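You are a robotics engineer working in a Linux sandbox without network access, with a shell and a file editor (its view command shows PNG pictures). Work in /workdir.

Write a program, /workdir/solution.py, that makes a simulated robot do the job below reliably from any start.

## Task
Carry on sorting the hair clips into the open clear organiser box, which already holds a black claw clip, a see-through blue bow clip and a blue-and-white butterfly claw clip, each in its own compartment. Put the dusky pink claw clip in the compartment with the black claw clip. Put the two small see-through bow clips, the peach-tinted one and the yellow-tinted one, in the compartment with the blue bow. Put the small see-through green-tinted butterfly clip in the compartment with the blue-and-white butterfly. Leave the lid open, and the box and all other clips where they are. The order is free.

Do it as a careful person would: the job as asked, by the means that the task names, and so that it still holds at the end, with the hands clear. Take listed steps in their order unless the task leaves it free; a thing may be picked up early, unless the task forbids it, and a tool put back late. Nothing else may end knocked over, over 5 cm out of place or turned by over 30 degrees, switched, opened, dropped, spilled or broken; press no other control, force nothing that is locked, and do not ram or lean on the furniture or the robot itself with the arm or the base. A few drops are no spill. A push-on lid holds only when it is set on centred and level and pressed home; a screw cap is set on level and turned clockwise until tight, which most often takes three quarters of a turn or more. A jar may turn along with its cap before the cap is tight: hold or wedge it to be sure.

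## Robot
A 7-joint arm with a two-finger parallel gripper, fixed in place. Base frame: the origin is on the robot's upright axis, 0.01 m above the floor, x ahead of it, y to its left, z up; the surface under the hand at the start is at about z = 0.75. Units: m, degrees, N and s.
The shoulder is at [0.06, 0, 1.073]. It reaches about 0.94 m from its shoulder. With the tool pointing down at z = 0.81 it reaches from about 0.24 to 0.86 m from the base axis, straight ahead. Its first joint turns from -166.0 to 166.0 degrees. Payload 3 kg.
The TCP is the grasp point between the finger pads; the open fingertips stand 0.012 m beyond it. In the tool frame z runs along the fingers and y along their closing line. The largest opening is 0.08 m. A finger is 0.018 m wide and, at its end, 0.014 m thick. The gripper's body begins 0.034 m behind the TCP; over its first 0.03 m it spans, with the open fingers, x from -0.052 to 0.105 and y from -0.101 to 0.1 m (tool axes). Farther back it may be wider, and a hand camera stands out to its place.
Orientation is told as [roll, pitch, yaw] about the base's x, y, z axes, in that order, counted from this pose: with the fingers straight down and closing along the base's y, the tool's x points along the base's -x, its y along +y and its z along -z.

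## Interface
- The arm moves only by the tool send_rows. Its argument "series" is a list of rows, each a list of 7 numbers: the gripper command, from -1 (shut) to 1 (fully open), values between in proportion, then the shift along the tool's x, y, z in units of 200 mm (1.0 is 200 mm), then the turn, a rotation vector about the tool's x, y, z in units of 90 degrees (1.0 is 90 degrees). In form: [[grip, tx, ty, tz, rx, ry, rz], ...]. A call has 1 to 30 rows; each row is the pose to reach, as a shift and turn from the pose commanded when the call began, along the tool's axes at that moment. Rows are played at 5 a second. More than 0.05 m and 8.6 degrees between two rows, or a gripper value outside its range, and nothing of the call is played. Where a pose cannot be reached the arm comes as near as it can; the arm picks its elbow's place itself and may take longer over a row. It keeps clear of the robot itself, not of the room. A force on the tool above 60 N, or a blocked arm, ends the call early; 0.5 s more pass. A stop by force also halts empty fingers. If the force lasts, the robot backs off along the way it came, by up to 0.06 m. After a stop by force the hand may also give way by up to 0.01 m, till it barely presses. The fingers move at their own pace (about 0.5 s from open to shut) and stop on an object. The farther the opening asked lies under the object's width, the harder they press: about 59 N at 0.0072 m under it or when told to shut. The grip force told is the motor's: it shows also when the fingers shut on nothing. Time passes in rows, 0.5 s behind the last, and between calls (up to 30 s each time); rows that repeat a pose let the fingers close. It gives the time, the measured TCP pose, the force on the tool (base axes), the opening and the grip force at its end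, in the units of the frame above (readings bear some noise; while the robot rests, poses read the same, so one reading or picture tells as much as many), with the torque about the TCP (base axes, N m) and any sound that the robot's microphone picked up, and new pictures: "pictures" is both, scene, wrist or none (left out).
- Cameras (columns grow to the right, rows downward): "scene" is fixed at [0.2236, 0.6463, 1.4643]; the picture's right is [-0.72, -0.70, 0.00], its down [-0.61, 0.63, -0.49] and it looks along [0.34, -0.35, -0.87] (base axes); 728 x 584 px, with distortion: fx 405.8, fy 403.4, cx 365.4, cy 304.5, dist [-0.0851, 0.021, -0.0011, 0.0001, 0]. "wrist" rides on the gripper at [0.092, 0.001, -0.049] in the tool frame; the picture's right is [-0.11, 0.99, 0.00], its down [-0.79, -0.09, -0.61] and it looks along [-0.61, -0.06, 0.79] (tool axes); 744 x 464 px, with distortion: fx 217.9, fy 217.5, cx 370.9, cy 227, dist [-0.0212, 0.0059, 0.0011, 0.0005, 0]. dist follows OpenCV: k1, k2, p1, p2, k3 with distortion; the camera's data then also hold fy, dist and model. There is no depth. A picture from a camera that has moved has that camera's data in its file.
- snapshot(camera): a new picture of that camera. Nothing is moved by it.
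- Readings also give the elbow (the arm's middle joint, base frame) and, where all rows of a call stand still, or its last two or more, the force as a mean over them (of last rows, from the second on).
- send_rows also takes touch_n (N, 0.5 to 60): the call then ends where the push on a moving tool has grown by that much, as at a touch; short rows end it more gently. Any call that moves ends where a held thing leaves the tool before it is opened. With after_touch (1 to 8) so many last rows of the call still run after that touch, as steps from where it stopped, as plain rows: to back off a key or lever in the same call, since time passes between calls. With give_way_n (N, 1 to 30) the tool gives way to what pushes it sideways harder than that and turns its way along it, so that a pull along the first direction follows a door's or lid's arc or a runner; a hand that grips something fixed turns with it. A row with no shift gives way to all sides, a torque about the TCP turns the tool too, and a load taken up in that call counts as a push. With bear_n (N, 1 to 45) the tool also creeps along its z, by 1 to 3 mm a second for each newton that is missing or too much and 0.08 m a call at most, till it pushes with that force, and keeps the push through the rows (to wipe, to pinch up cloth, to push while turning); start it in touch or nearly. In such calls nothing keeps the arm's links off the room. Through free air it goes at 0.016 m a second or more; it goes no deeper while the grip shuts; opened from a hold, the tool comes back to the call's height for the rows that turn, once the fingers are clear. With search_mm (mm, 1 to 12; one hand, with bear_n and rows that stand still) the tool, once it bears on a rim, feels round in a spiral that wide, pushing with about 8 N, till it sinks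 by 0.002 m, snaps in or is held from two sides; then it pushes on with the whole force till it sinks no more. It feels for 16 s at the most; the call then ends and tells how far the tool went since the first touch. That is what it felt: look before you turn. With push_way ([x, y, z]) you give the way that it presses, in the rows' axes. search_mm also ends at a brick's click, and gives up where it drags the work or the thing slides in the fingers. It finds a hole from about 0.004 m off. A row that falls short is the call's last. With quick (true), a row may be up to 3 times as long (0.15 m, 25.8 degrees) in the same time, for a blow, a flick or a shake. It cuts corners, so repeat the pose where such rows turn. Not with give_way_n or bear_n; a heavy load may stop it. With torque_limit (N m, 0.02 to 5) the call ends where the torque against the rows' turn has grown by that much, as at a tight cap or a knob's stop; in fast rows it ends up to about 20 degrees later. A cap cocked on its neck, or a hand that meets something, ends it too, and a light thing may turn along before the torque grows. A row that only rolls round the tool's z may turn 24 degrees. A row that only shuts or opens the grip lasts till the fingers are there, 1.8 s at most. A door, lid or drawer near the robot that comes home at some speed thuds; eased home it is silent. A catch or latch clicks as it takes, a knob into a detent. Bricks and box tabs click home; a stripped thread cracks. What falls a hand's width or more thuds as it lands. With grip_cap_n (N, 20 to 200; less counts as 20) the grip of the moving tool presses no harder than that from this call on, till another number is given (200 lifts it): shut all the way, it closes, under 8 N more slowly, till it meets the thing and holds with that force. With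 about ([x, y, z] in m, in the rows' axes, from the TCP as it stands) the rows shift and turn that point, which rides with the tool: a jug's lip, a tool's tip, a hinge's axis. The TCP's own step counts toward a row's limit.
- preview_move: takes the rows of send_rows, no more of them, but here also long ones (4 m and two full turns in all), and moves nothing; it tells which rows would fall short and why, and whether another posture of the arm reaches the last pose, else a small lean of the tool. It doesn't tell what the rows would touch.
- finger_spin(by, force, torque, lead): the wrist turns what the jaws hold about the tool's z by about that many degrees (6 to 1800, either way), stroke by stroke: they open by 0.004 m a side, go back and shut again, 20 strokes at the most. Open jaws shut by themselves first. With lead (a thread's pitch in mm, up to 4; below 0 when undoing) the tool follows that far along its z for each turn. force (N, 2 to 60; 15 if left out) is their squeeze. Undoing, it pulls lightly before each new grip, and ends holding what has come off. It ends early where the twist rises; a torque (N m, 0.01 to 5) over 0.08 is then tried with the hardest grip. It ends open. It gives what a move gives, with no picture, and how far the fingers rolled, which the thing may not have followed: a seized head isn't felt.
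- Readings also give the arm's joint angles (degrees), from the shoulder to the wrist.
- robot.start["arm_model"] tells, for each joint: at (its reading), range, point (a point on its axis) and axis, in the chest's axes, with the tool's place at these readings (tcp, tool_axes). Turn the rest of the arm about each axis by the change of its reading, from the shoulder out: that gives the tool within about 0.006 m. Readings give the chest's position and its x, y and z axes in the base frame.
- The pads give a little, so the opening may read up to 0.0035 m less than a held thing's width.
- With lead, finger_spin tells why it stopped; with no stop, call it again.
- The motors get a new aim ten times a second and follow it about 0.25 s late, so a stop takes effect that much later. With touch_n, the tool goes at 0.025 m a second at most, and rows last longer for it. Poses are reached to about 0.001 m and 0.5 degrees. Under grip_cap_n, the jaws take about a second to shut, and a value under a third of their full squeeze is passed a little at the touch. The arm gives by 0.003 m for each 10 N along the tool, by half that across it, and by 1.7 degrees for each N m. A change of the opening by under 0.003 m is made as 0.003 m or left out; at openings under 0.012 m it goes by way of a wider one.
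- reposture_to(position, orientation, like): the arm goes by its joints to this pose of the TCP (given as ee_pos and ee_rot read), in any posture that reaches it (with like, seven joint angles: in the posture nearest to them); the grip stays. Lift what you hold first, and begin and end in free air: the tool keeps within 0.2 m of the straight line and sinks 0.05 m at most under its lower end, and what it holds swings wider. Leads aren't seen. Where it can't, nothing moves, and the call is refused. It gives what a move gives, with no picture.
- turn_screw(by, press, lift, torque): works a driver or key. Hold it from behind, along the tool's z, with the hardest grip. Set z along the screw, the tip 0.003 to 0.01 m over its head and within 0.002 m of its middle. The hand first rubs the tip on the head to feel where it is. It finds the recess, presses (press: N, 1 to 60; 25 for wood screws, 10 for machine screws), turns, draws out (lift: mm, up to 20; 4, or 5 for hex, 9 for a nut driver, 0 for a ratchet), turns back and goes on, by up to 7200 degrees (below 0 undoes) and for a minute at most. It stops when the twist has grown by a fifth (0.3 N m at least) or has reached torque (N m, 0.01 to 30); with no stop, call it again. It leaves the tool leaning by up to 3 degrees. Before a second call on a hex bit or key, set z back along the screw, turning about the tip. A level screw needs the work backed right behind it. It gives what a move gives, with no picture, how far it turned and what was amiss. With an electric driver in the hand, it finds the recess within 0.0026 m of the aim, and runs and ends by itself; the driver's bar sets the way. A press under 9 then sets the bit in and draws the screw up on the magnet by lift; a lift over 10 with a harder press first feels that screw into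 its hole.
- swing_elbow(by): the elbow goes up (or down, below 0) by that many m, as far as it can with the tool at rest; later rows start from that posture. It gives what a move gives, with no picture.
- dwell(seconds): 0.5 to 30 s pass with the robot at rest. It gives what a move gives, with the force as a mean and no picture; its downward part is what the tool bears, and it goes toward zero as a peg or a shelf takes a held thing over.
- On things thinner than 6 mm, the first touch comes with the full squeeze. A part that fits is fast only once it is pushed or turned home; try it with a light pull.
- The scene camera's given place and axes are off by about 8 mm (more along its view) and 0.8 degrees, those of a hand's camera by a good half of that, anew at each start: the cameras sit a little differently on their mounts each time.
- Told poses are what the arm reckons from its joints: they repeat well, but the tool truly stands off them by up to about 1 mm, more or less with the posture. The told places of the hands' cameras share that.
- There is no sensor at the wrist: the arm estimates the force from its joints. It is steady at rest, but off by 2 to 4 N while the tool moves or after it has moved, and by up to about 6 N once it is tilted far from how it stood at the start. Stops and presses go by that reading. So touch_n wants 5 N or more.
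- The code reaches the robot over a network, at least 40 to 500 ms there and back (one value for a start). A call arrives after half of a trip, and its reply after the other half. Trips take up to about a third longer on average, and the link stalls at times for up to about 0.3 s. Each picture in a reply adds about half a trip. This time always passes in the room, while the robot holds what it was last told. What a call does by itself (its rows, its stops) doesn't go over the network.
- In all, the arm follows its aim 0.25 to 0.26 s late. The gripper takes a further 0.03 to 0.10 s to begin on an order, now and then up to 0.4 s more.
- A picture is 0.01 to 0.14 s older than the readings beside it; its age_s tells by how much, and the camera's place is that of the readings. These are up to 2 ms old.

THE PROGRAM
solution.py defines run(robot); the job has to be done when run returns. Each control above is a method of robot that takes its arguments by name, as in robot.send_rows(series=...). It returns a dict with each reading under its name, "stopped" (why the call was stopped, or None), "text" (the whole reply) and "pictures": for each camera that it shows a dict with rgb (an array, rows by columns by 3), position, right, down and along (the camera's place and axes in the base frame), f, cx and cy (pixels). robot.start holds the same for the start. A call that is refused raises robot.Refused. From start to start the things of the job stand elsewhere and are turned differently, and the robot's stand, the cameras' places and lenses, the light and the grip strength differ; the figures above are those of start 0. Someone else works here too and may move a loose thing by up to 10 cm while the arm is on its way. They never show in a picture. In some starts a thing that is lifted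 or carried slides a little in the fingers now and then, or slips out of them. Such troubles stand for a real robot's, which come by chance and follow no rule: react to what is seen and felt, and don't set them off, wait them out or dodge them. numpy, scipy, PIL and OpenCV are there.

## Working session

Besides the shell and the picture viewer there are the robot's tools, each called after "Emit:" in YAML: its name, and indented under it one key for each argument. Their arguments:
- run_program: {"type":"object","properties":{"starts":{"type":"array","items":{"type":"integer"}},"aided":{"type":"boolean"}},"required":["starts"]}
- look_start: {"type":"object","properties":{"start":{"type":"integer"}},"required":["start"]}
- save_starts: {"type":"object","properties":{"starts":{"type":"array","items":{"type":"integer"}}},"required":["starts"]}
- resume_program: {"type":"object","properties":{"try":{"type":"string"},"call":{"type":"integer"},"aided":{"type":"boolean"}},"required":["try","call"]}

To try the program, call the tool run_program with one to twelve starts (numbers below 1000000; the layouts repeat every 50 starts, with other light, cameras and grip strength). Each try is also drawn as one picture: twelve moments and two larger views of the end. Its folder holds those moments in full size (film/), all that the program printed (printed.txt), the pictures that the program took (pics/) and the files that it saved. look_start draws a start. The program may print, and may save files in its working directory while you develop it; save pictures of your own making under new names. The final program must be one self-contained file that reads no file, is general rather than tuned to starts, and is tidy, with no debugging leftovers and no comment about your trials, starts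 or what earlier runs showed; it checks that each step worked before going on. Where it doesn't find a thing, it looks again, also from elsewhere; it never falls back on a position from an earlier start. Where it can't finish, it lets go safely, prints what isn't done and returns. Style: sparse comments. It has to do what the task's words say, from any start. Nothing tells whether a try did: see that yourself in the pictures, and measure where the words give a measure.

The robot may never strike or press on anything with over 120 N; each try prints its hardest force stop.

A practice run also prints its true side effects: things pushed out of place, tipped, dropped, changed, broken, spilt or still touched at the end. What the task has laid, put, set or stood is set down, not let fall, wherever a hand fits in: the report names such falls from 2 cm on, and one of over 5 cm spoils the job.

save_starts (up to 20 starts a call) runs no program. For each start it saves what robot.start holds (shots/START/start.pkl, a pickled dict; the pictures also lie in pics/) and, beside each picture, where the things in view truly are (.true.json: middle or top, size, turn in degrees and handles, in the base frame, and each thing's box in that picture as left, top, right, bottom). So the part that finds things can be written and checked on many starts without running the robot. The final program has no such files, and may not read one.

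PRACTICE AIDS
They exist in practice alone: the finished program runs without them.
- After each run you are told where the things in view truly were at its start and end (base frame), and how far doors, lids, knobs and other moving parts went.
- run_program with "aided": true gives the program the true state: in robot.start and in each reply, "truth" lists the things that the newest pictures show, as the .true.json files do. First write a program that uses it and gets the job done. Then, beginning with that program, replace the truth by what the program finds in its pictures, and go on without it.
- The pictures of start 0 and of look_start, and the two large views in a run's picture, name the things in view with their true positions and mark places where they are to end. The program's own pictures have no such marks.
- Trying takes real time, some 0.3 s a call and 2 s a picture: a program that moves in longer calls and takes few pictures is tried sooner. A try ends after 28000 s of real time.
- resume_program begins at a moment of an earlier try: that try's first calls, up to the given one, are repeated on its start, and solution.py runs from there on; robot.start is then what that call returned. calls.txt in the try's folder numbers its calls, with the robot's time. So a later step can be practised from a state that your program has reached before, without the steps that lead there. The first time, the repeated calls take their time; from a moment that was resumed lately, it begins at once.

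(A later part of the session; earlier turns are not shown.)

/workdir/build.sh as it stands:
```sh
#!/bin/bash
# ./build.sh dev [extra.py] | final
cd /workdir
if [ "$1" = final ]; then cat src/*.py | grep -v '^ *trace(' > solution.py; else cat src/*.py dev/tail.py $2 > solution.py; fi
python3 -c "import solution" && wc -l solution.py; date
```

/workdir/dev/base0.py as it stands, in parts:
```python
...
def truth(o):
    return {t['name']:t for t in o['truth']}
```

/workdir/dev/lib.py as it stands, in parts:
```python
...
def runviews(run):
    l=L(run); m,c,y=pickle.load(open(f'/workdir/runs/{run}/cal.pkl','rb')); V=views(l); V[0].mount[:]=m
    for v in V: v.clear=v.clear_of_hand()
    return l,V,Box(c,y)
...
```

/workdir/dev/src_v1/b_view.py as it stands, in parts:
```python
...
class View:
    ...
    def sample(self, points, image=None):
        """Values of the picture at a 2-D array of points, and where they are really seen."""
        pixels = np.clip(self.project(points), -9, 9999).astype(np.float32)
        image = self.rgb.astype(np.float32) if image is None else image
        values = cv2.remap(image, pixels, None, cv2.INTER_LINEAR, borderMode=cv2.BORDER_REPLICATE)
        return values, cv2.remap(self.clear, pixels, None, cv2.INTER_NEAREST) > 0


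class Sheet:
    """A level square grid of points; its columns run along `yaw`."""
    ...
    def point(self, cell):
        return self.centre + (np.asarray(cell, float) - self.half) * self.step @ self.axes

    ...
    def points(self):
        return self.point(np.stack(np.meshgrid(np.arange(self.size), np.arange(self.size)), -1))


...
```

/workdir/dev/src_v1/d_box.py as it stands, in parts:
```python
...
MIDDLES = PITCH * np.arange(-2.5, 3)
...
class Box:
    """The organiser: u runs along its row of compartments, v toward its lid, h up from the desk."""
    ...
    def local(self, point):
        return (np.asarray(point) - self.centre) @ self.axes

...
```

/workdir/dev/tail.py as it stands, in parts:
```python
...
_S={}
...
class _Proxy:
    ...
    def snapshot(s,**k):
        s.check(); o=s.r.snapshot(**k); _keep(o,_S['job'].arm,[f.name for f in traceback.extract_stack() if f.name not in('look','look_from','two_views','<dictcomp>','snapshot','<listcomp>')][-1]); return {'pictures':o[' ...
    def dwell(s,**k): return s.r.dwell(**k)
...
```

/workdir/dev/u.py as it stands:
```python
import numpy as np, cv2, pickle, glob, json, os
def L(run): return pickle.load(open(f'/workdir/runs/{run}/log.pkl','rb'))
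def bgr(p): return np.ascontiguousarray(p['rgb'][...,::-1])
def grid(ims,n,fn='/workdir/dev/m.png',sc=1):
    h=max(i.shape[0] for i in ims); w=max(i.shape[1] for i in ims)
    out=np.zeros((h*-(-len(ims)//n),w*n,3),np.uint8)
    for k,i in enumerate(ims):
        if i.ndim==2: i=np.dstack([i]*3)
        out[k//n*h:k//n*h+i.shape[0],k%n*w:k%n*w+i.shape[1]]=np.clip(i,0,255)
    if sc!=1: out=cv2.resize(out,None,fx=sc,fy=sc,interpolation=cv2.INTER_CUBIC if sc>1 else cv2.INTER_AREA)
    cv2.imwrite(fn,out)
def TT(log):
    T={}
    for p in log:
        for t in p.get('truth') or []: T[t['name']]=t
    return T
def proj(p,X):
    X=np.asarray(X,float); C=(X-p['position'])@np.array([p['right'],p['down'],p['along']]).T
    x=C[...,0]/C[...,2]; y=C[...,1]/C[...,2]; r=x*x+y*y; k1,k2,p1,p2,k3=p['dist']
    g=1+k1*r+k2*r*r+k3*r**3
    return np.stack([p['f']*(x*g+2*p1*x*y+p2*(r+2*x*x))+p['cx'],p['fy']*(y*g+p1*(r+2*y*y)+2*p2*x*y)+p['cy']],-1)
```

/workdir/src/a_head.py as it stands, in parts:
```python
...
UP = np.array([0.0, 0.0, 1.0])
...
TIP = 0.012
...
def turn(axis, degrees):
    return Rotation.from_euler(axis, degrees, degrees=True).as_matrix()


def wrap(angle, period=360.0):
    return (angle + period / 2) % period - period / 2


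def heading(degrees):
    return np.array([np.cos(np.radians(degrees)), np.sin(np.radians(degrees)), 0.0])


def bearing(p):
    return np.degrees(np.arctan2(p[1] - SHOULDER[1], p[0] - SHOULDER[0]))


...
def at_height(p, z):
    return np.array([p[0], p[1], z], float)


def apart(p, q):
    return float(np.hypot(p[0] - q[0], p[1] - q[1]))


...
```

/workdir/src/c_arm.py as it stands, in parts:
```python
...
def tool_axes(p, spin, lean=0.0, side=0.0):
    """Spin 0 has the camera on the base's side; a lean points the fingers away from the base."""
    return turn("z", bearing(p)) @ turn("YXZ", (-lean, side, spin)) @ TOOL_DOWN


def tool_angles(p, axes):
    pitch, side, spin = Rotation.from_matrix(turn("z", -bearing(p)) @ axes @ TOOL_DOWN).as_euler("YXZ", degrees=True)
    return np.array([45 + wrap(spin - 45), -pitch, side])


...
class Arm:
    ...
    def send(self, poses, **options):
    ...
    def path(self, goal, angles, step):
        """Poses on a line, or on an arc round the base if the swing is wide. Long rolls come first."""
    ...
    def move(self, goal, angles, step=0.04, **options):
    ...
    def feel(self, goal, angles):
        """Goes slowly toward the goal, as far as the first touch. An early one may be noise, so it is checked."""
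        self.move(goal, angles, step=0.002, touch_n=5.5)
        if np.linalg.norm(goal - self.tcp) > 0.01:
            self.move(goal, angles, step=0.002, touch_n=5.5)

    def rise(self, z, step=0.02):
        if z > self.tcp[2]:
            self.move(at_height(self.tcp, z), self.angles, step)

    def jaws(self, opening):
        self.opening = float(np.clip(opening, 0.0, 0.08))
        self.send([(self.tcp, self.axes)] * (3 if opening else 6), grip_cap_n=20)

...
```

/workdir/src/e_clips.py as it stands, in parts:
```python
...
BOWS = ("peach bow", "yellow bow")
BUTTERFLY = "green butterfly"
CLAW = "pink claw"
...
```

```bash
cd /workdir
cat > dev/ex9.py <<'E'

def run(robot):
    _S.update(log=[],robot=robot,aided=False); end=time.time()+1100
    arm=Arm(robot); arm.calls_left=2000; T={}
    def see(cam='wrist'):
        o=robot.snapshot(camera=cam); now={t['name'].replace(' hair clip',''):t for t in o['truth']}; T.update(now); return now
    T.update({t['name'].replace(' hair clip',''):t for t in robot.start['truth']})
    desk=T[CLAW]['centre'][2]-.0062; out=open('exp.txt','w')
    def pick(n,dx,h):
        t=T[n]; arm.opening=.045; c=at_height(t['centre'],desk+TIP)+dx*heading(t['yaw']); a=np.array([45+wrap(t['yaw']+90*(20<t['tilt']<100)-bearing(c)-45,180),0,0.])
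        arm.rise(desk+.09); arm.move(c+.08*UP,a); arm.move(c+.008*UP,a,step=.02); arm.feel(c-.005*UP,a); z=arm.tcp[2]; arm.rise(z+h); arm.jaws(0); return a,z
    def stuck(n):
        q=see().get(n); return bool(q and abs((q['centre']-arm.tcp)@arm.axes[:,2])<.014)
    V=[(0,0),(.002,0),(.004,0),(.002,.0022),(.004,.0022),(0,.0035),(0,.0022),(-.002,.0022),(-.004,.0022),(0,.0012),(.003,.0012),(-.003,.0035)]
    for k in range(48):
        if time.time()>end: break
        n=BOWS[k//12%2]; dx,h=V[k%12]
        try:
            see(); t0=T[n]['tilt']; a,z=pick(n,dx,h); w=arm.width; p=arm.tcp
            if w<.01: arm.jaws(.05); arm.rise(desk+.15); continue
            q=see().get(n); ih=q and np.round((q['centre']-arm.tcp)@arm.axes*1e3,1)
            arm.rise(p[2]+.006); robot.dwell(seconds=2); arm.move(p+.001*UP,a); w2=arm.width
            arm.jaws(w+.004); arm.rise(p[2]+.018); s=''
            if stuck(n):
                s='STUCK'; p0=arm.tcp; ax=arm.axes
                arm.send([(p0+.03*(j%2==0)*UP,ax) for j in range(6)],quick=True)
                if stuck(n):
                    s+=' shake-no'; arm.feel(at_height(p,z-.004),a); arm.jaws(w+.012); arm.rise(p[2]+.018)
                    s+=' press-no' if stuck(n) else ' press-yes'
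                else: s+=' shake-yes'
            print(n[:3],dx,h,'t%d'%t0,'dz%.1f'%((p[2]-z)*1e3),w,w2,ih,s,file=out,flush=True)
            if 'press-no' in s: break
        except Setback as e: print(k,'setback',str(e)[:60],file=out,flush=True); arm.jaws(.06); arm.rise(desk+.15)
    b=T['organiser box third compartment']; box=Box(at_height(b['top']+.01875*heading(b['yaw']),desk),b['yaw'])
    for n,u in zip(sorted(BOWS,key=lambda n:not stuck(n)),MIDDLES[[1,3]]):
        if stuck(n): arm.jaws(0)
        else: pick(n,0,.0022)
        def pose(du,h):
            p=box.point([u+du,-.003,h]); return p,np.array([90+wrap(box.yaw-bearing(p)-90,180),0,0.])
        arm.rise(desk+.08); arm.move(*pose(0,.08)); arm.feel(*pose(0,.041)); w=arm.width; arm.jaws(w+.005)
        def rep(tag):
            s=stuck(n); q=T[n]; print('BOX',n[:3],tag,s,np.round(box.local(q['centre'])*1e3),q['tilt'],'box',np.round(box.local(T['clear organiser box']['centre'])*1e3) if 'clear organiser box' in T else None,file=out,flush=True); return s
        s=rep('open %.4f'%w)
        for du,st in ((.005,.002),(-.005,.002),(.008,.004),(-.008,.004),(.009,.02),(-.009,.02)):
            if s: arm.move(*pose(du,.041),step=st); s=rep('side %s'%du)
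        arm.move(*pose(0,.041))
        if s:
            arm.opening=0; arm.send([(arm.tcp,arm.axes)]*6,grip_cap_n=200); w3=arm.width; arm.jaws(w+.005); s=rep('hard %.4f'%w3)
        arm.rise(desk+.09)
E
./build.sh dev dev/ex9.py
```

```text
1190 solution.py
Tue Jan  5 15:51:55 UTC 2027
```

Emit:
run_program:
  starts: [60,104,115]
  aided: true

```text
start 60: the program ran to its end; ended at 159 s after 98 calls; force stops 0; side effects: clip peach is still touched; picture: runs/019_start60/film.png
truly, at the start (base frame, m): pink claw hair clip middle [0.659, 0.388, 0.764], turned -21.0 degrees; organiser box first compartment top [0.734, 0.274, 0.761], turned -82.0 degrees; peach bow hair clip middle [0.556, 0.377, 0.765], turned 114.0 degrees; organiser box third compartment top [0.745, 0.2, 0.761], turned -82.0 degrees; green butterfly hair clip middle [0.576, 0.557, 0.765], turned 37.0 degrees; organiser box fifth compartment top [0.756, 0.126, 0.761], turned -82.0 degrees; yellow bow hair clip middle [0.487, 0.436, 0.765], turned -61.0 degrees; clear shell hair clip middle [0.631, 0.505, 0.765], turned -96.0 degrees; pink claw hair clip jaw middle [0.66, 0.391, 0.778], turned to -0.0 degrees (shut 0.0, open 52.0); pink bear hair clip middle [0.552, 0.187, 0.766], turned -90.0 degrees; cream spotted bow hair clip middle [0.525, 0.156, 0.767], turned -2.0 degrees; black flat hair clip jaw middle [0.6, 0.215, 0.769], turned to -0.0 degrees (shut 0.0, open 26.0)
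truly, at the end (base frame, m): pink claw hair clip middle [0.659, 0.388, 0.764], turned -21.0 degrees; organiser box first compartment top [0.731, 0.275, 0.761], turned -81.0 degrees; peach bow hair clip middle [0.749, 0.161, 0.841], turned 98.0 degrees; organiser box third compartment top [0.742, 0.201, 0.761], turned -81.0 degrees; green butterfly hair clip middle [0.576, 0.557, 0.765], turned 37.0 degrees; organiser box fifth compartment top [0.754, 0.126, 0.761], turned -81.0 degrees; yellow bow hair clip middle [0.488, 0.434, 0.765], turned -60.0 degrees; peach bow hair clip jaw middle [0.747, 0.16, 0.836], turned to -0.0 degrees (shut 0.0, open 24.0); clear organiser box middle [0.742, 0.182, 0.786], turned -81.0 degrees; blue butterfly claw hair clip jaw middle [0.769, 0.128, 0.785], turned to -0.0 degrees (shut 0.0, open 52.0); blue bow hair clip middle [0.76, 0.205, 0.774], turned -90.0 degrees; blue butterfly claw hair clip middle [0.769, 0.128, 0.771], turned -101.0 degrees; yellow box handle middle [0.824, 0.194, 0.789], turned to 0.4 degrees (shut 0.0, open 90.0); organiser box lid middle [0.848, 0.198, 0.79], turned to 194.0 degrees (shut 0.0, open 194.0); frosted flat hair clip jaw middle [0.639, 0.179, 0.764], turned to -0.0 degrees (shut 0.0, open 26.0); black claw hair clip jaw middle [0.753, 0.279, 0.775], turned to -0.0 degrees (shut 0.0, open 52.0)
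truly, parts that move: pink claw hair clip jaw turns from 0 (shut) to 52 (open) degrees: -0 at the start, -0 to -0 on the way, -0 at the end; black flat hair clip jaw turns from 0 (shut) to 26 (open) degrees: -0 at the start, -0 to -0 on the way, -0 at the end; frosted flat hair clip jaw turns from 0 (shut) to 26 (open) degrees: -0 at the start, -0 to -0 on the way, -0 at the end; clear shell hair clip jaw turns from 0 (shut) to 24 (open) degrees: -0 at the start, -0 to -0 on the way, -0 at the end; black claw hair clip jaw turns from 0 (shut) to 52 (open) degrees: -0 at the start, -0 to -0 on the way, -0 at the end; yellow bow hair clip jaw turns from 0 (shut) to 24 (open) degrees: -0 at the start, -0 to -0 on the way, -0 at the end; peach bow hair clip jaw turns from 0 (shut) to 24 (open) degrees: -0 at the start, -0 to -0 on the way, -0 at the end; yellow box handle turns from 0 (shut) to 90 (open) degrees: 0.3 at the start, 0.3 to 0.4 on the way, 0.4 at the end

start 104: the program ran to its end; ended at 145 s after 98 calls; force stops 0; side effects: peach bow hair clip was let fall 3 cm into its place; yellow bow hair clip was let fall 5 cm into its place; picture: runs/019_start104/film.png
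truly, at the start (base frame, m): pink claw hair clip middle [0.731, 0.358, 0.758], turned -31.0 degrees; organiser box first compartment top [0.76, 0.234, 0.755], turned -80.0 degrees; peach bow hair clip middle [0.647, 0.336, 0.759], turned 176.0 degrees; organiser box third compartment top [0.773, 0.16, 0.755], turned -80.0 degrees; green butterfly hair clip middle [0.738, 0.488, 0.759], turned 5.0 degrees; organiser box fifth compartment top [0.786, 0.086, 0.755], turned -80.0 degrees; yellow bow hair clip middle [0.621, 0.411, 0.759], turned -119.0 degrees; white plush rabbit middle [0.59, -0.041, 0.769]; pink plush hair clip jaw middle [0.682, -0.037, 0.786], turned to -0.0 degrees (shut 0.0, open 24.0); pink plush hair clip middle [0.686, -0.037, 0.782], turned -5.0 degrees; pink flat hair clip jaw middle [0.608, 0.06, 0.764], turned to -0.0 degrees (shut 0.0, open 26.0); blue flat hair clip jaw middle [0.604, 0.053, 0.758], turned to -0.0 degrees (shut 0.0, open 26.0); pink flat hair clip middle [0.602, 0.064, 0.759], turned 148.0 degrees; blue flat hair clip middle [0.596, 0.054, 0.753], turned 170.0 degrees; silver bow hair clip middle [0.526, 0.096, 0.759], turned -68.0 degrees; pink plush middle [0.691, -0.027, 0.765]
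truly, at the end (base frame, m): pink claw hair clip middle [0.731, 0.358, 0.758], turned -31.0 degrees; organiser box first compartment top [0.757, 0.24, 0.755], turned -80.0 degrees; peach bow hair clip middle [0.768, 0.129, 0.768], turned 24.0 degrees; organiser box third compartment top [0.77, 0.166, 0.755], turned -80.0 degrees; green butterfly hair clip middle [0.738, 0.488, 0.759], turned 5.0 degrees; organiser box fifth compartment top [0.783, 0.092, 0.755], turned -80.0 degrees; yellow bow hair clip middle [0.747, 0.126, 0.762], turned 119.0 degrees; blue butterfly claw hair clip jaw middle [0.798, 0.094, 0.779], turned to -0.0 degrees (shut 0.0, open 52.0); clear organiser box middle [0.77, 0.147, 0.78], turned -80.0 degrees; blue butterfly claw hair clip middle [0.798, 0.094, 0.765], turned -100.0 degrees; blue bow hair clip middle [0.788, 0.171, 0.768], turned -89.0 degrees; yellow bow hair clip jaw middle [0.745, 0.125, 0.756], turned to -0.0 degrees (shut 0.0, open 24.0); yellow box handle middle [0.852, 0.161, 0.783], turned to 0.4 degrees (shut 0.0, open 90.0); organiser box lid middle [0.876, 0.166, 0.784], turned to 194.0 degrees (shut 0.0, open 194.0); frosted flat hair clip jaw middle [0.676, 0.135, 0.758], turned to -0.0 degrees (shut 0.0, open 26.0); frosted flat hair clip middle [0.676, 0.127, 0.753], turned -94.0 degrees
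truly, parts that move: pink plush hair clip jaw turns from 0 (shut) to 24 (open) degrees: -0 at the start, -0 to -0 on the way, -0 at the end; pink flat hair clip jaw turns from 0 (shut) to 26 (open) degrees: -0 at the start, -0 to -0 on the way, -0 at the end; blue flat hair clip jaw turns from 0 (shut) to 26 (open) degrees: -0 at the start, -0 to -0 on the way, -0 at the end; pink claw hair clip jaw turns from 0 (shut) to 52 (open) degrees: -0 at the start, -0 to -0 on the way, -0 at the end; black flat hair clip jaw turns from 0 (shut) to 26 (open) degrees: -0 at the start, -0 to -0 on the way, -0 at the end; black claw hair clip jaw turns from 0 (shut) to 52 (open) degrees: -0 at the start, -0 to -0 on the way, -0 at the end; frosted flat hair clip jaw turns from 0 (shut) to 26 (open) degrees: -0 at the start, -0 to -0 on the way, -0 at the end; peach bow hair clip jaw turns from 0 (shut) to 24 (open) degrees: -0 at the start, -0 to -0 on the way, -0 at the end

start 115: the program ran to its end; ended at 169 s after 100 calls; force stops 0; side effects: clip peach is still touched; yellow bow hair clip was let fall 4 cm into its place; picture: runs/019_start115/film.png
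truly, at the start (base frame, m): pink claw hair clip middle [0.454, -0.602, 0.775], turned -114.0 degrees; organiser box first compartment top [0.317, -0.707, 0.772], turned -173.0 degrees; peach bow hair clip middle [0.579, -0.553, 0.775], turned -44.0 degrees; organiser box third compartment top [0.243, -0.715, 0.772], turned -173.0 degrees; green butterfly hair clip middle [0.374, -0.441, 0.775], turned 102.0 degrees; organiser box fifth compartment top [0.168, -0.724, 0.772], turned -173.0 degrees; yellow bow hair clip middle [0.077, -0.45, 0.775], turned -133.0 degrees; white plush rabbit middle [0.023, -0.561, 0.785]; silver bow hair clip middle [0.136, -0.51, 0.776], turned -164.0 degrees; cream spotted bow hair clip middle [0.18, -0.494, 0.778], turned -85.0 degrees; pink flat hair clip jaw middle [0.132, -0.569, 0.78], turned to -0.0 degrees (shut 0.0, open 26.0); pink flat hair clip middle [0.129, -0.563, 0.775], turned 111.0 degrees; blue flat hair clip middle [0.119, -0.567, 0.77], turned 133.0 degrees; blue flat hair clip jaw middle [0.124, -0.573, 0.774], turned to -0.0 degrees (shut 0.0, open 26.0); pink plush hair clip jaw middle [0.048, -0.65, 0.802], turned to -0.0 degrees (shut 0.0, open 24.0); pink plush hair clip middle [0.049, -0.654, 0.798], turned -82.0 degrees
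truly, at the end (base frame, m): pink claw hair clip middle [0.454, -0.602, 0.775], turned -114.0 degrees; organiser box first compartment top [0.317, -0.704, 0.772], turned -173.0 degrees; peach bow hair clip middle [0.202, -0.719, 0.854], turned 6.0 degrees; organiser box third compartment top [0.243, -0.713, 0.772], turned -173.0 degrees; green butterfly hair clip middle [0.374, -0.441, 0.775], turned 102.0 degrees; organiser box fifth compartment top [0.168, -0.722, 0.772], turned -173.0 degrees; yellow bow hair clip middle [0.201, -0.702, 0.778], turned -158.0 degrees; peach bow hair clip jaw middle [0.202, -0.716, 0.849], turned to -0.0 degrees (shut 0.0, open 24.0); clear organiser box middle [0.223, -0.712, 0.796], turned -173.0 degrees; blue butterfly claw hair clip jaw middle [0.169, -0.738, 0.795], turned to -0.0 degrees (shut 0.0, open 52.0); blue bow hair clip middle [0.246, -0.731, 0.784], turned -179.0 degrees; blue butterfly claw hair clip middle [0.169, -0.737, 0.782], turned 167.0 degrees; yellow box handle middle [0.234, -0.794, 0.8], turned to 0.4 degrees (shut 0.0, open 90.0); organiser box lid middle [0.237, -0.819, 0.8], turned to 194.0 degrees (shut 0.0, open 194.0); black claw hair clip jaw middle [0.321, -0.726, 0.786], turned to -0.0 degrees (shut 0.0, open 52.0); black claw hair clip middle [0.321, -0.724, 0.777], turned -176.0 degrees
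truly, parts that move: pink flat hair clip jaw turns from 0 (shut) to 26 (open) degrees: -0 at the start, -0 to -0 on the way, -0 at the end; blue flat hair clip jaw turns from 0 (shut) to 26 (open) degrees: -0 at the start, -0 to -0 on the way, -0 at the end; pink plush hair clip jaw turns from 0 (shut) to 24 (open) degrees: -0 at the start, -0 to -0 on the way, -0 at the end; pink claw hair clip jaw turns from 0 (shut) to 52 (open) degrees: -0 at the start, -0 to -0 on the way, -0 at the end; black claw hair clip jaw turns from 0 (shut) to 52 (open) degrees: -0 at the start, -0 to -0 on the way, -0 at the end; black flat hair clip jaw turns from 0 (shut) to 26 (open) degrees: -0 at the start, -0 to -0 on the way, -0 at the end; frosted flat hair clip jaw turns from 0 (shut) to 26 (open) degrees: -0 at the start, -0 to -0 on the way, -0 at the end; clear shell hair clip jaw turns from 0 (shut) to 24 (open) degrees: -0 at the start, -0 to -0 on the way, -0 at the end
```

```bash
cd /workdir && grep -h -v BOX runs/019_*/exp.txt | awk '{k=$2" "$3; c=($0~/STUCK/)?(($0~/shake-yes/)?"k":($0~/press-yes/)?"P":"N"):"."; if($4!="t0"&&$4!="t1")c="_"; a[k" "$1]=a[k" "$1] c} END{for(k in a)print k,a[k]}' | sort; grep -h BOX runs/019_*/exp.txt; head -12 runs/019_start104/exp.txt
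```

```text
0 0 pea ...
0.002 0 pea ...
0.002 0.0022 pea NNN
0.004 0 pea ...
BOX pea open 0.0235 True [-59.  -6.  35.] 4 box [-1. -3. 28.]
BOX pea side 0.005 True [-54.  -5.  33.] 3 box [-0. -3. 28.]
BOX pea side -0.005 True [-65.  -6.  33.] 3 box [-6. -4. 28.]
BOX pea side 0.008 True [-50.  -5.  34.] 2 box [ 3. -3. 28.]
BOX pea side -0.008 True [-67.  -6.  33.] 2 box [-8. -5. 28.]
BOX pea side 0.009 True [-51.  -4.  33.] 2 box [ 3. -4. 28.]
BOX pea side -0.009 True [-69.  -6.  32.] 2 box [-10.  -6.  28.]
BOX pea hard 0.0230 True [-60.  -6.  32.] 3 box [-6. -5. 28.]
BOX yel open 0.0132 False [ 10. -32.  10.] 0 box [-6. -5. 28.]
BOX pea open 0.0233 True [-54.  -1.  35.] 10 box [-0. -3. 27.]
BOX pea side 0.005 True [-49.  -0.  36.] 12 box [ 4. -3. 27.]
BOX pea side -0.005 True [-60.   0.  37.] 17 box [-1. -3. 27.]
BOX pea side 0.008 True [-46.  -2.  35.] 11 box [ 7. -3. 27.]
BOX pea side -0.008 True [-62.  -1.  35.] 9 box [-3. -4. 27.]
BOX pea side 0.009 True [-46.  -1.  35.] 8 box [ 8. -2. 27.]
BOX pea side -0.009 True [-64.  -1.  34.] 9 box [-6. -5. 27.]
BOX pea hard 0.0227 True [-56.  -0.  34.] 8 box [-1. -5. 27.]
BOX yel open 0.0227 False [ 21. -18.   9.] 0 box [-0. -5. 27.]
BOX pea open 0.0235 True [-55.  -1.  34.] 7 box [-0. -4. 28.]
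BOX pea side 0.005 True [-50.  -1.  34.] 8 box [ 3. -3. 28.]
BOX pea side -0.005 True [-60.  -1.  35.] 10 box [-1. -3. 28.]
BOX pea side 0.008 True [-47.  -1.  35.] 10 box [ 7. -4. 28.]
BOX pea side -0.008 True [-63.  -1.  35.] 11 box [-4. -4. 28.]
BOX pea side 0.009 True [-46.  -1.  35.] 9 box [ 8. -3. 28.]
BOX pea side -0.009 True [-63.  -1.  35.] 9 box [-5. -6. 28.]
BOX pea hard 0.0225 True [-56.   0.  34.] 9 box [-1. -5. 28.]
BOX yel open 0.0223 False [-286. -222.    7.] 0 box [-1. -5. 28.]
pea 0 0 t0 dz-0.1 0.0238 0.0238 [-0.6 -0.3  5.6] 
pea 0.002 0 t0 dz0.0 0.0241 0.0241 [-1.9 -0.1  5.5] 
pea 0.004 0 t0 dz0.0 0.0241 0.0241 [-4.2  0.4  5.7] 
pea 0.002 0.0022 t0 dz2.1 0.0235 0.0235 [-3.  -0.   7.6] STUCK shake-no press-no
BOX pea open 0.0235 True [-59.  -6.  35.] 4 box [-1. -3. 28.]
BOX pea side 0.005 True [-54.  -5.  33.] 3 box [-0. -3. 28.]
BOX pea side -0.005 True [-65.  -6.  33.] 3 box [-6. -4. 28.]
BOX pea side 0.008 True [-50.  -5.  34.] 2 box [ 3. -3. 28.]
BOX pea side -0.008 True [-67.  -6.  33.] 2 box [-8. -5. 28.]
BOX pea side 0.009 True [-51.  -4.  33.] 2 box [ 3. -4. 28.]
BOX pea side -0.009 True [-69.  -6.  32.] 2 box [-10.  -6.  28.]
BOX pea hard 0.0230 True [-60.  -6.  32.] 3 box [-6. -5. 28.]
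```

```bash
cd /workdir
cat > dev/ex10.py <<'E'

def run(robot):
    _S.update(log=[],robot=robot,aided=False); end=time.time()+1100
    arm=Arm(robot); arm.calls_left=2000; T={}
    def see(cam='wrist'):
        o=robot.snapshot(camera=cam); now={t['name'].replace(' hair clip',''):t for t in o['truth']}; T.update(now); return now
    T.update({t['name'].replace(' hair clip',''):t for t in robot.start['truth']})
    desk=T[CLAW]['centre'][2]-.0062; out=open('exp.txt','w'); rng=np.random.default_rng(int(desk*1e4))
    def pick(n,dyaw,dx,h,tilt):
        t=T[n]; arm.opening=.047; c=at_height(t['centre'],desk+TIP)+dx*heading(t['yaw']); a=np.array([45+wrap(t['yaw']+dyaw-bearing(c)-45,180),0,0.])
        a=tool_angles(c,tool_axes(c,*a)@turn('x',tilt)); c=c-.006*at_height(tool_axes(c,*a)[:,2],0)
        if apart(c,arm.tcp)>.02: arm.rise(desk+.09); arm.move(c+.08*UP,a)
        else: arm.move(c+.02*UP,a)
        arm.move(c+.01*UP,a,step=.02); arm.feel(c-.005*UP,a); z=arm.tcp[2]; arm.rise(z+h); arm.jaws(0); return a,z
    def stuck(n):
        q=see().get(n); return bool(q and abs((q['centre']-arm.tcp)@arm.axes[:,2])<.014)
    def inbox(n,u):
        arm.jaws(0); arm.rise(desk+.12); see(); b=T['organiser box third compartment']; box=Box(at_height(b['top']+.01875*heading(b['yaw']),desk),b['yaw'])
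        def pose(du,h,s=0):
            p=box.point([u+du,-.003,h]); return p,np.array([90+wrap(box.yaw-bearing(p)-90,180)+s,0,0.])
        arm.move(*pose(0,.1)); arm.move(*pose(0,.08)); arm.feel(*pose(0,.041)); w=arm.width; arm.jaws(w+.005)
        def rep(tag):
            s=stuck(n); q=T[n]; print('BOX',n[:3],tag,s,np.round(box.local(q['centre'])*1e3),q['tilt'],file=out,flush=True); return s
        s=rep('open %.4f'%w)
        for du,st in ((.009,.004),(-.009,.004)):
            if s: arm.move(*pose(du,.041),step=st); s=rep('side %s'%du)
        arm.move(*pose(0,.041)); arm.rise(desk+.085)
        if s:
            arm.jaws(.06); y=(see()[n]['centre']-arm.tcp)@arm.axes[:,1]; p,a=pose(0,.085,-90); sg=np.sign(y*tool_axes(p,*a)[:,1]@box.axes[:,0])
            du=sg*(.01875-abs(y)-.003); arm.move(*pose(du,.075,-90))
            for h in (.06,.056,.052,.046):
                if s: arm.move(*pose(du,h,-90),step=.002,touch_n=25); s=rep('lever %.3f'%(arm.tcp[2]-desk))
            arm.rise(desk+.09); s=rep('up')
        return s
    A=[(90,0,h,0) for h in (0,.001,.0016,.0022,.0028,.0034)]+[(90,0,0,6),(90,0,0,-6),(102,0,.001,0),(78,0,.001,0),(102,0,.002,0),(78,0,.002,0),(90,.003,.002,0),(90,-.003,.002,0)]
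    G=[(0,0,h,0) for h in (0,.001,.0016,.0022,.0028,.0034)]+[(0,0,0,5),(0,0,0,-5)]
    for n,u in zip((BUTTERFLY,*BOWS),MIDDLES[[5,1,3]]):
        V=[A[i] for i in rng.permutation(len(A))]
        V=G+V[:6] if n==BUTTERFLY else V+[(0,.007,.0022,0),(0,-.007,.0016,0)]
        for v in V:
            if time.time()>end: return
            see(); t0=T[n]['tilt']; a,z=pick(n,*v); w=arm.width; p=arm.tcp
            if w<.01: arm.jaws(.05); arm.rise(desk+.15); continue
            arm.rise(p[2]+.002); robot.dwell(seconds=3); arm.jaws(w+.004); arm.rise(p[2]+.018); s='.'
            if stuck(n):
                p0=arm.tcp; ax=arm.axes; arm.send([(p0+.03*(j%2==0)*UP,ax) for j in range(6)],quick=True)
                s='N' if stuck(n) else 'k'
            print(n[:3],*v,'t%d'%t0,w,s,file=out,flush=True)
            if s=='N':
                if inbox(n,u): return
                break
E
./build.sh dev dev/ex10.py
```

```text
1192 solution.py
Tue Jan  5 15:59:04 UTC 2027
```

Emit:
run_program:
  starts: [60,104,115]
  aided: true

```text
start 60: the program crashed; ended at 520 s after 315 calls; force stops 0; side effects: clip peach was dropped, not set down; peach bow hair clip was let fall 5 cm into its place; green butterfly hair clip was let fall 4 cm into its place; picture: runs/020_start60/film.png
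truly, at the start (base frame, m): pink claw hair clip middle [0.659, 0.388, 0.764], turned -21.0 degrees; organiser box first compartment top [0.734, 0.274, 0.761], turned -82.0 degrees; peach bow hair clip middle [0.556, 0.377, 0.765], turned 114.0 degrees; organiser box third compartment top [0.745, 0.2, 0.761], turned -82.0 degrees; green butterfly hair clip middle [0.576, 0.557, 0.765], turned 37.0 degrees; organiser box fifth compartment top [0.756, 0.126, 0.761], turned -82.0 degrees; yellow bow hair clip middle [0.487, 0.436, 0.765], turned -61.0 degrees; clear shell hair clip middle [0.631, 0.505, 0.765], turned -96.0 degrees; pink claw hair clip jaw middle [0.66, 0.391, 0.778], turned to -0.0 degrees (shut 0.0, open 52.0); pink bear hair clip middle [0.552, 0.187, 0.766], turned -90.0 degrees; cream spotted bow hair clip middle [0.525, 0.156, 0.767], turned -2.0 degrees; black flat hair clip jaw middle [0.6, 0.215, 0.769], turned to -0.0 degrees (shut 0.0, open 26.0)
truly, at the end (base frame, m): pink claw hair clip middle [0.659, 0.388, 0.764], turned -21.0 degrees; organiser box first compartment top [0.734, 0.273, 0.761], turned -82.0 degrees; peach bow hair clip middle [0.748, 0.237, 0.766], turned -178.0 degrees; organiser box third compartment top [0.744, 0.199, 0.761], turned -82.0 degrees; green butterfly hair clip middle [0.79, 0.091, 0.766], turned 110.0 degrees; organiser box fifth compartment top [0.754, 0.124, 0.761], turned -82.0 degrees; yellow bow hair clip middle [0.445, 0.388, 0.765], turned -66.0 degrees; yellow bow hair clip jaw middle [0.446, 0.389, 0.759], turned to -0.0 degrees (shut 0.0, open 24.0); pink bear hair clip middle [0.552, 0.187, 0.766], turned -90.0 degrees; pink bear hair clip jaw middle [0.552, 0.186, 0.759], turned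 to -0.0 degrees (shut 0.0, open 24.0); black flat hair clip jaw middle [0.6, 0.215, 0.769], turned to -0.0 degrees (shut 0.0, open 26.0); pink claw hair clip jaw middle [0.66, 0.391, 0.778], turned to -0.0 degrees (shut 0.0, open 52.0); black flat hair clip middle [0.604, 0.208, 0.766], turned -41.0 degrees; blue star hair clip jaw middle [0.585, 0.194, 0.76], turned to -0.0 degrees (shut 0.0, open 24.0); blue star hair clip middle [0.588, 0.193, 0.765], turned -101.0 degrees; cream spotted bow hair clip jaw middle [0.521, 0.158, 0.761], turned to -0.0 degrees (shut 0.0, open 24.0)
truly, parts that move: pink claw hair clip jaw turns from 0 (shut) to 52 (open) degrees: -0 at the start, -0 to -0 on the way, -0 at the end; black flat hair clip jaw turns from 0 (shut) to 26 (open) degrees: -0 at the start, -0 to -0 on the way, -0 at the end; black claw hair clip jaw turns from 0 (shut) to 52 (open) degrees: -0 at the start, -0 to -0 on the way, -0 at the end; clear shell hair clip jaw turns from 0 (shut) to 24 (open) degrees: -0 at the start, -0 to -0 on the way, -0 at the end; frosted flat hair clip jaw turns from 0 (shut) to 26 (open) degrees: -0 at the start, -0 to -0 on the way, -0 at the end; green butterfly hair clip jaw turns from 0 (shut) to 24 (open) degrees: -0 at the start, -0 to -0 on the way, -0 at the end; blue butterfly claw hair clip jaw turns from 0 (shut) to 52 (open) degrees: -0 at the start, -0 to -0 on the way, -0 at the end; pink plush hair clip jaw turns from 0 (shut) to 24 (open) degrees: -0 at the start, -0 to -0 on the way, -0 at the end
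Traceback (most recent call last):
  File "solution.py", line 1191, in run
    if inbox(n,u): return
       ~~~~~^^^^^
  File "solution.py", line 1159, in inbox
    arm.jaws(0); arm.rise(desk+.12); see(); b=T['organiser box third compartment']; box=Box(at_height(b['top']+.01875*heading(b['yaw']),desk),b['yaw'])
                 ~~~~~~~~^^^^^^^^^^
  File "solution.py", line 300, in rise
    self.move(at_height(self.tcp, z), self.angles, step)
    ~~~~~~~~~^^^^^^^^^^^^^^^^^^^^^^^^^^^^^^^^^^^^^^^^^^^
  File "solution.py", line 290, in move
    raise Setback(self.stopped)
<run_path>.Setback: stopped in row 3: the held thing left the tool; the commanded pose is now the measured one

start 104: the program ran to its end; ended at 777 s after 502 calls; force stops 0; side effects: none; picture: runs/020_start104/film.png
truly, at the start (base frame, m): pink claw hair clip middle [0.731, 0.358, 0.758], turned -31.0 degrees; organiser box first compartment top [0.76, 0.234, 0.755], turned -80.0 degrees; peach bow hair clip middle [0.647, 0.336, 0.759], turned 176.0 degrees; organiser box third compartment top [0.773, 0.16, 0.755], turned -80.0 degrees; green butterfly hair clip middle [0.738, 0.488, 0.759], turned 5.0 degrees; organiser box fifth compartment top [0.786, 0.086, 0.755], turned -80.0 degrees; yellow bow hair clip middle [0.621, 0.411, 0.759], turned -119.0 degrees; white plush rabbit middle [0.59, -0.041, 0.769]; pink plush hair clip jaw middle [0.682, -0.037, 0.786], turned to -0.0 degrees (shut 0.0, open 24.0); pink plush hair clip middle [0.686, -0.037, 0.782], turned -5.0 degrees; pink flat hair clip jaw middle [0.608, 0.06, 0.764], turned to -0.0 degrees (shut 0.0, open 26.0); blue flat hair clip jaw middle [0.604, 0.053, 0.758], turned to -0.0 degrees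 (shut 0.0, open 26.0); pink flat hair clip middle [0.602, 0.064, 0.759], turned 148.0 degrees; blue flat hair clip middle [0.596, 0.054, 0.753], turned 170.0 degrees; silver bow hair clip middle [0.526, 0.096, 0.759], turned -68.0 degrees; pink plush middle [0.691, -0.027, 0.765]
truly, at the end (base frame, m): pink claw hair clip middle [0.731, 0.358, 0.758], turned -31.0 degrees; organiser box first compartment top [0.759, 0.237, 0.755], turned -81.0 degrees; peach bow hair clip middle [0.77, 0.174, 0.769], turned 10.0 degrees; organiser box third compartment top [0.771, 0.163, 0.755], turned -81.0 degrees; green butterfly hair clip middle [0.738, 0.488, 0.759], turned 5.0 degrees; organiser box fifth compartment top [0.784, 0.089, 0.755], turned -81.0 degrees; yellow bow hair clip middle [0.62, 0.413, 0.759], turned -109.0 degrees; clear organiser box middle [0.771, 0.144, 0.78], turned -81.0 degrees; blue butterfly claw hair clip jaw middle [0.799, 0.091, 0.779], turned to -0.0 degrees (shut 0.0, open 52.0); blue bow hair clip middle [0.79, 0.168, 0.768], turned -89.0 degrees; blue butterfly claw hair clip middle [0.799, 0.091, 0.765], turned -100.0 degrees; yellow box handle middle [0.853, 0.158, 0.783], turned to 0.4 degrees (shut 0.0, open 90.0); organiser box lid middle [0.877, 0.162, 0.784], turned to 194.0 degrees (shut 0.0, open 194.0); frosted flat hair clip jaw middle [0.676, 0.135, 0.758], turned to -0.0 degrees (shut 0.0, open 26.0); frosted flat hair clip middle [0.676, 0.127, 0.753], turned -94.0 degrees; black claw hair clip jaw middle [0.781, 0.242, 0.77], turned to -0.0 degrees (shut 0.0, open 52.0)
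truly, parts that move: pink plush hair clip jaw turns from 0 (shut) to 24 (open) degrees: -0 at the start, -0 to -0 on the way, -0 at the end; pink flat hair clip jaw turns from 0 (shut) to 26 (open) degrees: -0 at the start, -0 to -0 on the way, -0 at the end; blue flat hair clip jaw turns from 0 (shut) to 26 (open) degrees: -0 at the start, -0 to -0 on the way, -0 at the end; pink claw hair clip jaw turns from 0 (shut) to 52 (open) degrees: -0 at the start, -0 to -0 on the way, -0 at the end; black claw hair clip jaw turns from 0 (shut) to 52 (open) degrees: -0 at the start, -0 to -0 on the way, -0 at the end; black flat hair clip jaw turns from 0 (shut) to 26 (open) degrees: -0 at the start, -0 to -0 on the way, -0 at the end; yellow box handle turns from 0 (shut) to 90 (open) degrees: 0.3 at the start, 0.3 to 0.4 on the way, 0.4 at the end; clear shell hair clip jaw turns from 0 (shut) to 24 (open) degrees: -0 at the start, -0 to -0 on the way, -0 at the end

start 115: the program ran to its end; ended at 561 s after 319 calls; force stops 0; side effects: none; picture: runs/020_start115/film.png
truly, at the start (base frame, m): pink claw hair clip middle [0.454, -0.602, 0.775], turned -114.0 degrees; organiser box first compartment top [0.317, -0.707, 0.772], turned -173.0 degrees; peach bow hair clip middle [0.579, -0.553, 0.775], turned -44.0 degrees; organiser box third compartment top [0.243, -0.715, 0.772], turned -173.0 degrees; green butterfly hair clip middle [0.374, -0.441, 0.775], turned 102.0 degrees; organiser box fifth compartment top [0.168, -0.724, 0.772], turned -173.0 degrees; yellow bow hair clip middle [0.077, -0.45, 0.775], turned -133.0 degrees; white plush rabbit middle [0.023, -0.561, 0.785]; silver bow hair clip middle [0.136, -0.51, 0.776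], turned -164.0 degrees; cream spotted bow hair clip middle [0.18, -0.494, 0.778], turned -85.0 degrees; pink flat hair clip jaw middle [0.132, -0.569, 0.78], turned to -0.0 degrees (shut 0.0, open 26.0); pink flat hair clip middle [0.129, -0.563, 0.775], turned 111.0 degrees; blue flat hair clip middle [0.119, -0.567, 0.77], turned 133.0 degrees; blue flat hair clip jaw middle [0.124, -0.573, 0.774], turned to -0.0 degrees (shut 0.0, open 26.0); pink plush hair clip jaw middle [0.048, -0.65, 0.802], turned to -0.0 degrees (shut 0.0, open 24.0); pink plush hair clip middle [0.049, -0.654, 0.798], turned -82.0 degrees
truly, at the end (base frame, m): pink claw hair clip middle [0.454, -0.602, 0.775], turned -114.0 degrees; organiser box first compartment top [0.317, -0.707, 0.772], turned -174.0 degrees; peach bow hair clip middle [0.282, -0.694, 0.776], turned -82.0 degrees; organiser box third compartment top [0.243, -0.715, 0.772], turned -174.0 degrees; green butterfly hair clip middle [0.139, -0.75, 0.778], turned -74.0 degrees; organiser box fifth compartment top [0.168, -0.723, 0.772], turned -174.0 degrees; yellow bow hair clip middle [0.202, -0.712, 0.778], turned -87.0 degrees; clear organiser box middle [0.224, -0.714, 0.796], turned -174.0 degrees; blue butterfly claw hair clip jaw middle [0.169, -0.738, 0.795], turned to -0.0 degrees (shut 0.0, open 52.0); blue bow hair clip middle [0.246, -0.733, 0.784], turned 180.0 degrees; yellow bow hair clip jaw middle [0.203, -0.712, 0.772], turned to -0.0 degrees (shut 0.0, open 24.0); blue butterfly claw hair clip middle [0.169, -0.738, 0.781], turned 166.0 degrees; yellow box handle middle [0.233, -0.796, 0.8], turned to 0.5 degrees (shut 0.0, open 90.0); green butterfly hair clip jaw middle [0.134, -0.751, 0.774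], turned to -0.0 degrees (shut 0.0, open 24.0); organiser box lid middle [0.236, -0.82, 0.8], turned to 194.0 degrees (shut 0.0, open 194.0); black claw hair clip jaw middle [0.321, -0.729, 0.786], turned to -0.0 degrees (shut 0.0, open 52.0)
truly, parts that move: pink flat hair clip jaw turns from 0 (shut) to 26 (open) degrees: -0 at the start, -0 to -0 on the way, -0 at the end; blue flat hair clip jaw turns from 0 (shut) to 26 (open) degrees: -0 at the start, -0 to -0 on the way, -0 at the end; pink plush hair clip jaw turns from 0 (shut) to 24 (open) degrees: -0 at the start, -0 to -0 on the way, -0 at the end; black flat hair clip jaw turns from 0 (shut) to 26 (open) degrees: -0 at the start, -0 to -0 on the way, -0 at the end; pink claw hair clip jaw turns from 0 (shut) to 52 (open) degrees: -0 at the start, -0 to -0 on the way, -0 at the end; frosted flat hair clip jaw turns from 0 (shut) to 26 (open) degrees: -0 at the start, -0 to -0 on the way, -0 at the end; clear shell hair clip jaw turns from 0 (shut) to 24 (open) degrees: -0 at the start, -0 to -0 on the way, -0 at the end; pink bear hair clip jaw turns from 0 (shut) to 24 (open) degrees: -0 at the start, -0 to -0 on the way, -0 at the end
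```

```bash
cd /workdir && grep -h -v BOX runs/020_*/exp.txt | awk '{k=$1" "$2" "$3" "$4" "$5; c=$8; if($6!="t0"&&$6!="t1")c=c"_"; a[k]=a[k] " " c substr($7,4,3)} END{for(k in a)print k,a[k]}' | sort | paste - - | column -t -s$'\t'; grep -h BOX runs/020_*/exp.txt
```

```text
BOX pea open 0.0283 True [-57.  -0.  33.] 5
BOX pea side 0.009 True [-47.  -0.  34.] 5
BOX pea side -0.009 True [-67.  -1.  33.] 2
BOX pea lever 0.060 True [-38.  -2.  60.] 35
BOX pea lever 0.056 True [-37.  -2.  60.] 56
BOX pea lever 0.052 True [-36.  -3.  57.] 65
BOX pea lever 0.045 False [-33.  -1.  17.] 84
BOX pea up False [-33.  -1.  17.] 84
BOX yel open 0.0000 False [-289. -110.    7.] 0
BOX gre open 0.0205 True [94. -5. 34.] 0
BOX gre side 0.009 True [102.  -6.  34.] 8
BOX gre side -0.009 True [84. -5. 35.] 10
BOX gre lever 0.060 True [78. -3. 57.] 25
BOX gre lever 0.056 True [74. -2. 57.] 63
BOX gre lever 0.051 False [88. 21.  9.] 41
BOX gre up False [88. 21.  9.] 41
BOX pea open 0.0231 True [-50.  -1.  59.] 11
BOX pea side 0.009 False [-59. -17.   7.] 177
BOX yel open 0.0059 False [22. -0. 17.] 57
BOX gre open 0.0205 True [94. -2. 32.] 1
BOX gre side 0.009 True [103.  -1.  33.] 2
BOX gre side -0.009 True [85. -1. 33.] 4
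BOX gre lever 0.067 False [93. 29.  8.] 177
BOX gre up False [93. 29.  8.] 177
BOX pea open 0.0230 True [-49.  -2.  59.] 20
BOX pea side 0.009 False [-55.   9.   8.] 177bash: column: command not found
```

```bash
cd /workdir && grep -h -v BOX runs/020_*/exp.txt | awk '{k=$2" "$3" "$4" "$5; c=$8; if($6!="t0"&&$6!="t1")c=c"_"; a[k]=a[k] " " substr($1,1,1) c} END{for(k in a)print k,a[k]}' | sort
```

```text
0 0 0 0  g. g.
0 0 0.001 0  g. g.
0 0 0.0016 0  g. g.
0 0 0.0022 0  gN gN
0 0.007 0.0022 0  pN pN
102 0 0.001 0  p. y. p._ p.
102 0 0.002 0  p. p. p. y._
78 0 0.001 0  pN_ y. p._ p.
78 0 0.002 0  p. yk p. pk y._
90 -0.003 0.002 0  p. yN_ p. p. y._
90 0 0 -6  pk yk p._
90 0 0 0  p. y. p.
90 0 0 6  p._ pk yN p. y.
90 0 0.001 0  p. y. p. y. p. y.
90 0 0.0016 0  p. y. p. p.
90 0 0.0022 0  p. y. p._ y._ p. yN
90 0 0.0028 0  p. p.
90 0 0.0034 0  p. p. y. p.
90 0.003 0.002 0  p._ p. p.
```

```bash
cd /workdir
grep -nE 'new things|match|lead' runs/017_start114/state.txt | sed -n 6,16p | cut -c1-140
cat > dev/t33.py <<'E'
import sys; sys.path.insert(0,'/workdir/dev')
from lib import *
run=sys.argv[1]; l,V,box=runviews(run); last={}
for k,v in enumerate(V):
    for n,t in v.truth.items():
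        if any(s in n for s in sys.argv[2:]) and 'jaw' not in n and 'centre' in t:
            s=(np.round(box.local(t['centre'])*1e3),round(wrap(t['yaw']-box.yaw)),t['tilt'])
            if n not in last or abs(s[0]-last[n][0]).max()>2 or abs(s[1]-last[n][1])>4: print(k,v.tag,n[:12],*s); last[n]=s
E
python3 dev/t33.py 017_start118 'black flat' frosted; python3 dev/t33.py 017_start114 peach 'pink flat' 'blue flat' frosted; python3 - <<'E'
import sys; sys.path.insert(0,'/workdir/dev')
from lib import *
l,V,box=runviews('017_start114')
print([(k,v.tag[:6],np.round(box.local(v.tcp)*1e2).astype(int).tolist()) for k,v in enumerate(V[:33]) if k>16 and k%2])
ims=[]
for k in (19,20,21,22,23,24):
    f,s=V[k].sample(Sheet(box.point([.118,-.113,.008]),.06,.0004,box.yaw).points()); ims.append(f)
l,V,box=runviews('017_start118')
for k in (38,39,40,41,42,47):
    f,s=V[k].sample(Sheet(box.point([0,-.113,.008]),.075,.0005,box.yaw).points()); ims.append(f)
im=np.vstack([np.hstack(ims[k:k+3])[::-1] for k in (0,3,6,9)]); im=np.hstack([im[:len(im)//2],im[len(im)//2:]])
cv2.imwrite('/workdir/dev/m.png',cv2.resize(np.clip(im*1.3,0,255).astype(np.uint8)[...,::-1],None,fx=.8,fy=.8,interpolation=cv2.INTER_AREA))
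E
```

```text
11:  42 p12 lead 0.3681 False [0.2128 0.2995 0.7610]
12:  49 p14 match [0.6157 0.5394 0.7610] ((0.5956 gre up) (0.449 gre ti) (0.3326 gre fl))
13:  58 p16 match [0.6010 0.3615 0.7610] ((0.5825 pea up) (0.4087 pea fl) (0.3957 pea ti))
18:  86 p19 match [0.6425 0.2463 0.8378] ((0.2757 pea ti) (0.2726 pea up) (0.2618 gre up))
19:  95 p21 new things 0.01537 [0.5960 0.3340 0.1649 0.1092 0.0982 0.0846]
20: 100 p23 lead 0.8062 True [0.6430 0.3797 0.7610]
21: 100 p23 lead 0.6428 True [0.6061 0.0809 0.7610]
22: 100 p23 lead 0.5104 False [0.7390 0.3557 0.7610]
23: 100 p23 lead 0.4219 False [0.8455 0.3452 0.7610]
24: 100 p23 lead 0.3929 False [0.6235 0.4487 0.7610]
25: 100 p23 lead 0.285 False [0.6751 0.0389 0.7610]
0 find_box frosted flat [ -75. -107.    2.] 32 0
0 find_box black flat h [ -40. -113.    6.] 36 30
38 inspect black flat h [ -47. -111.    3.] 30 6
42 peek shut black flat h [ -40. -110.    3.] 29 3
0 find_box peach bow ha [-150. -184.    6.] 6 0
0 find_box pink flat ha [ 135. -138.    6.] -115 10
0 find_box frosted flat [  51. -115.    1.] -38 0
7 survey blue flat ha [ 145. -143.    1.] -92 0
17 inspect peach bow ha [ 118. -113.    6.] -138 0
[(17, 'inspec', [-4, -12, 9]), (19, 'look_a', [-2, -15, 13]), (21, 'look_a', [-1, -11, 17]), (23, 'inspec', [3, -14, 9]), (25, 'inspec', [1, -17, 9]), (27, 'inspec', [-16, -4, 8]), (29, 'inspec', [3, -14, 8]), (31, 'inspec', [-38, -11, 11])]
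```

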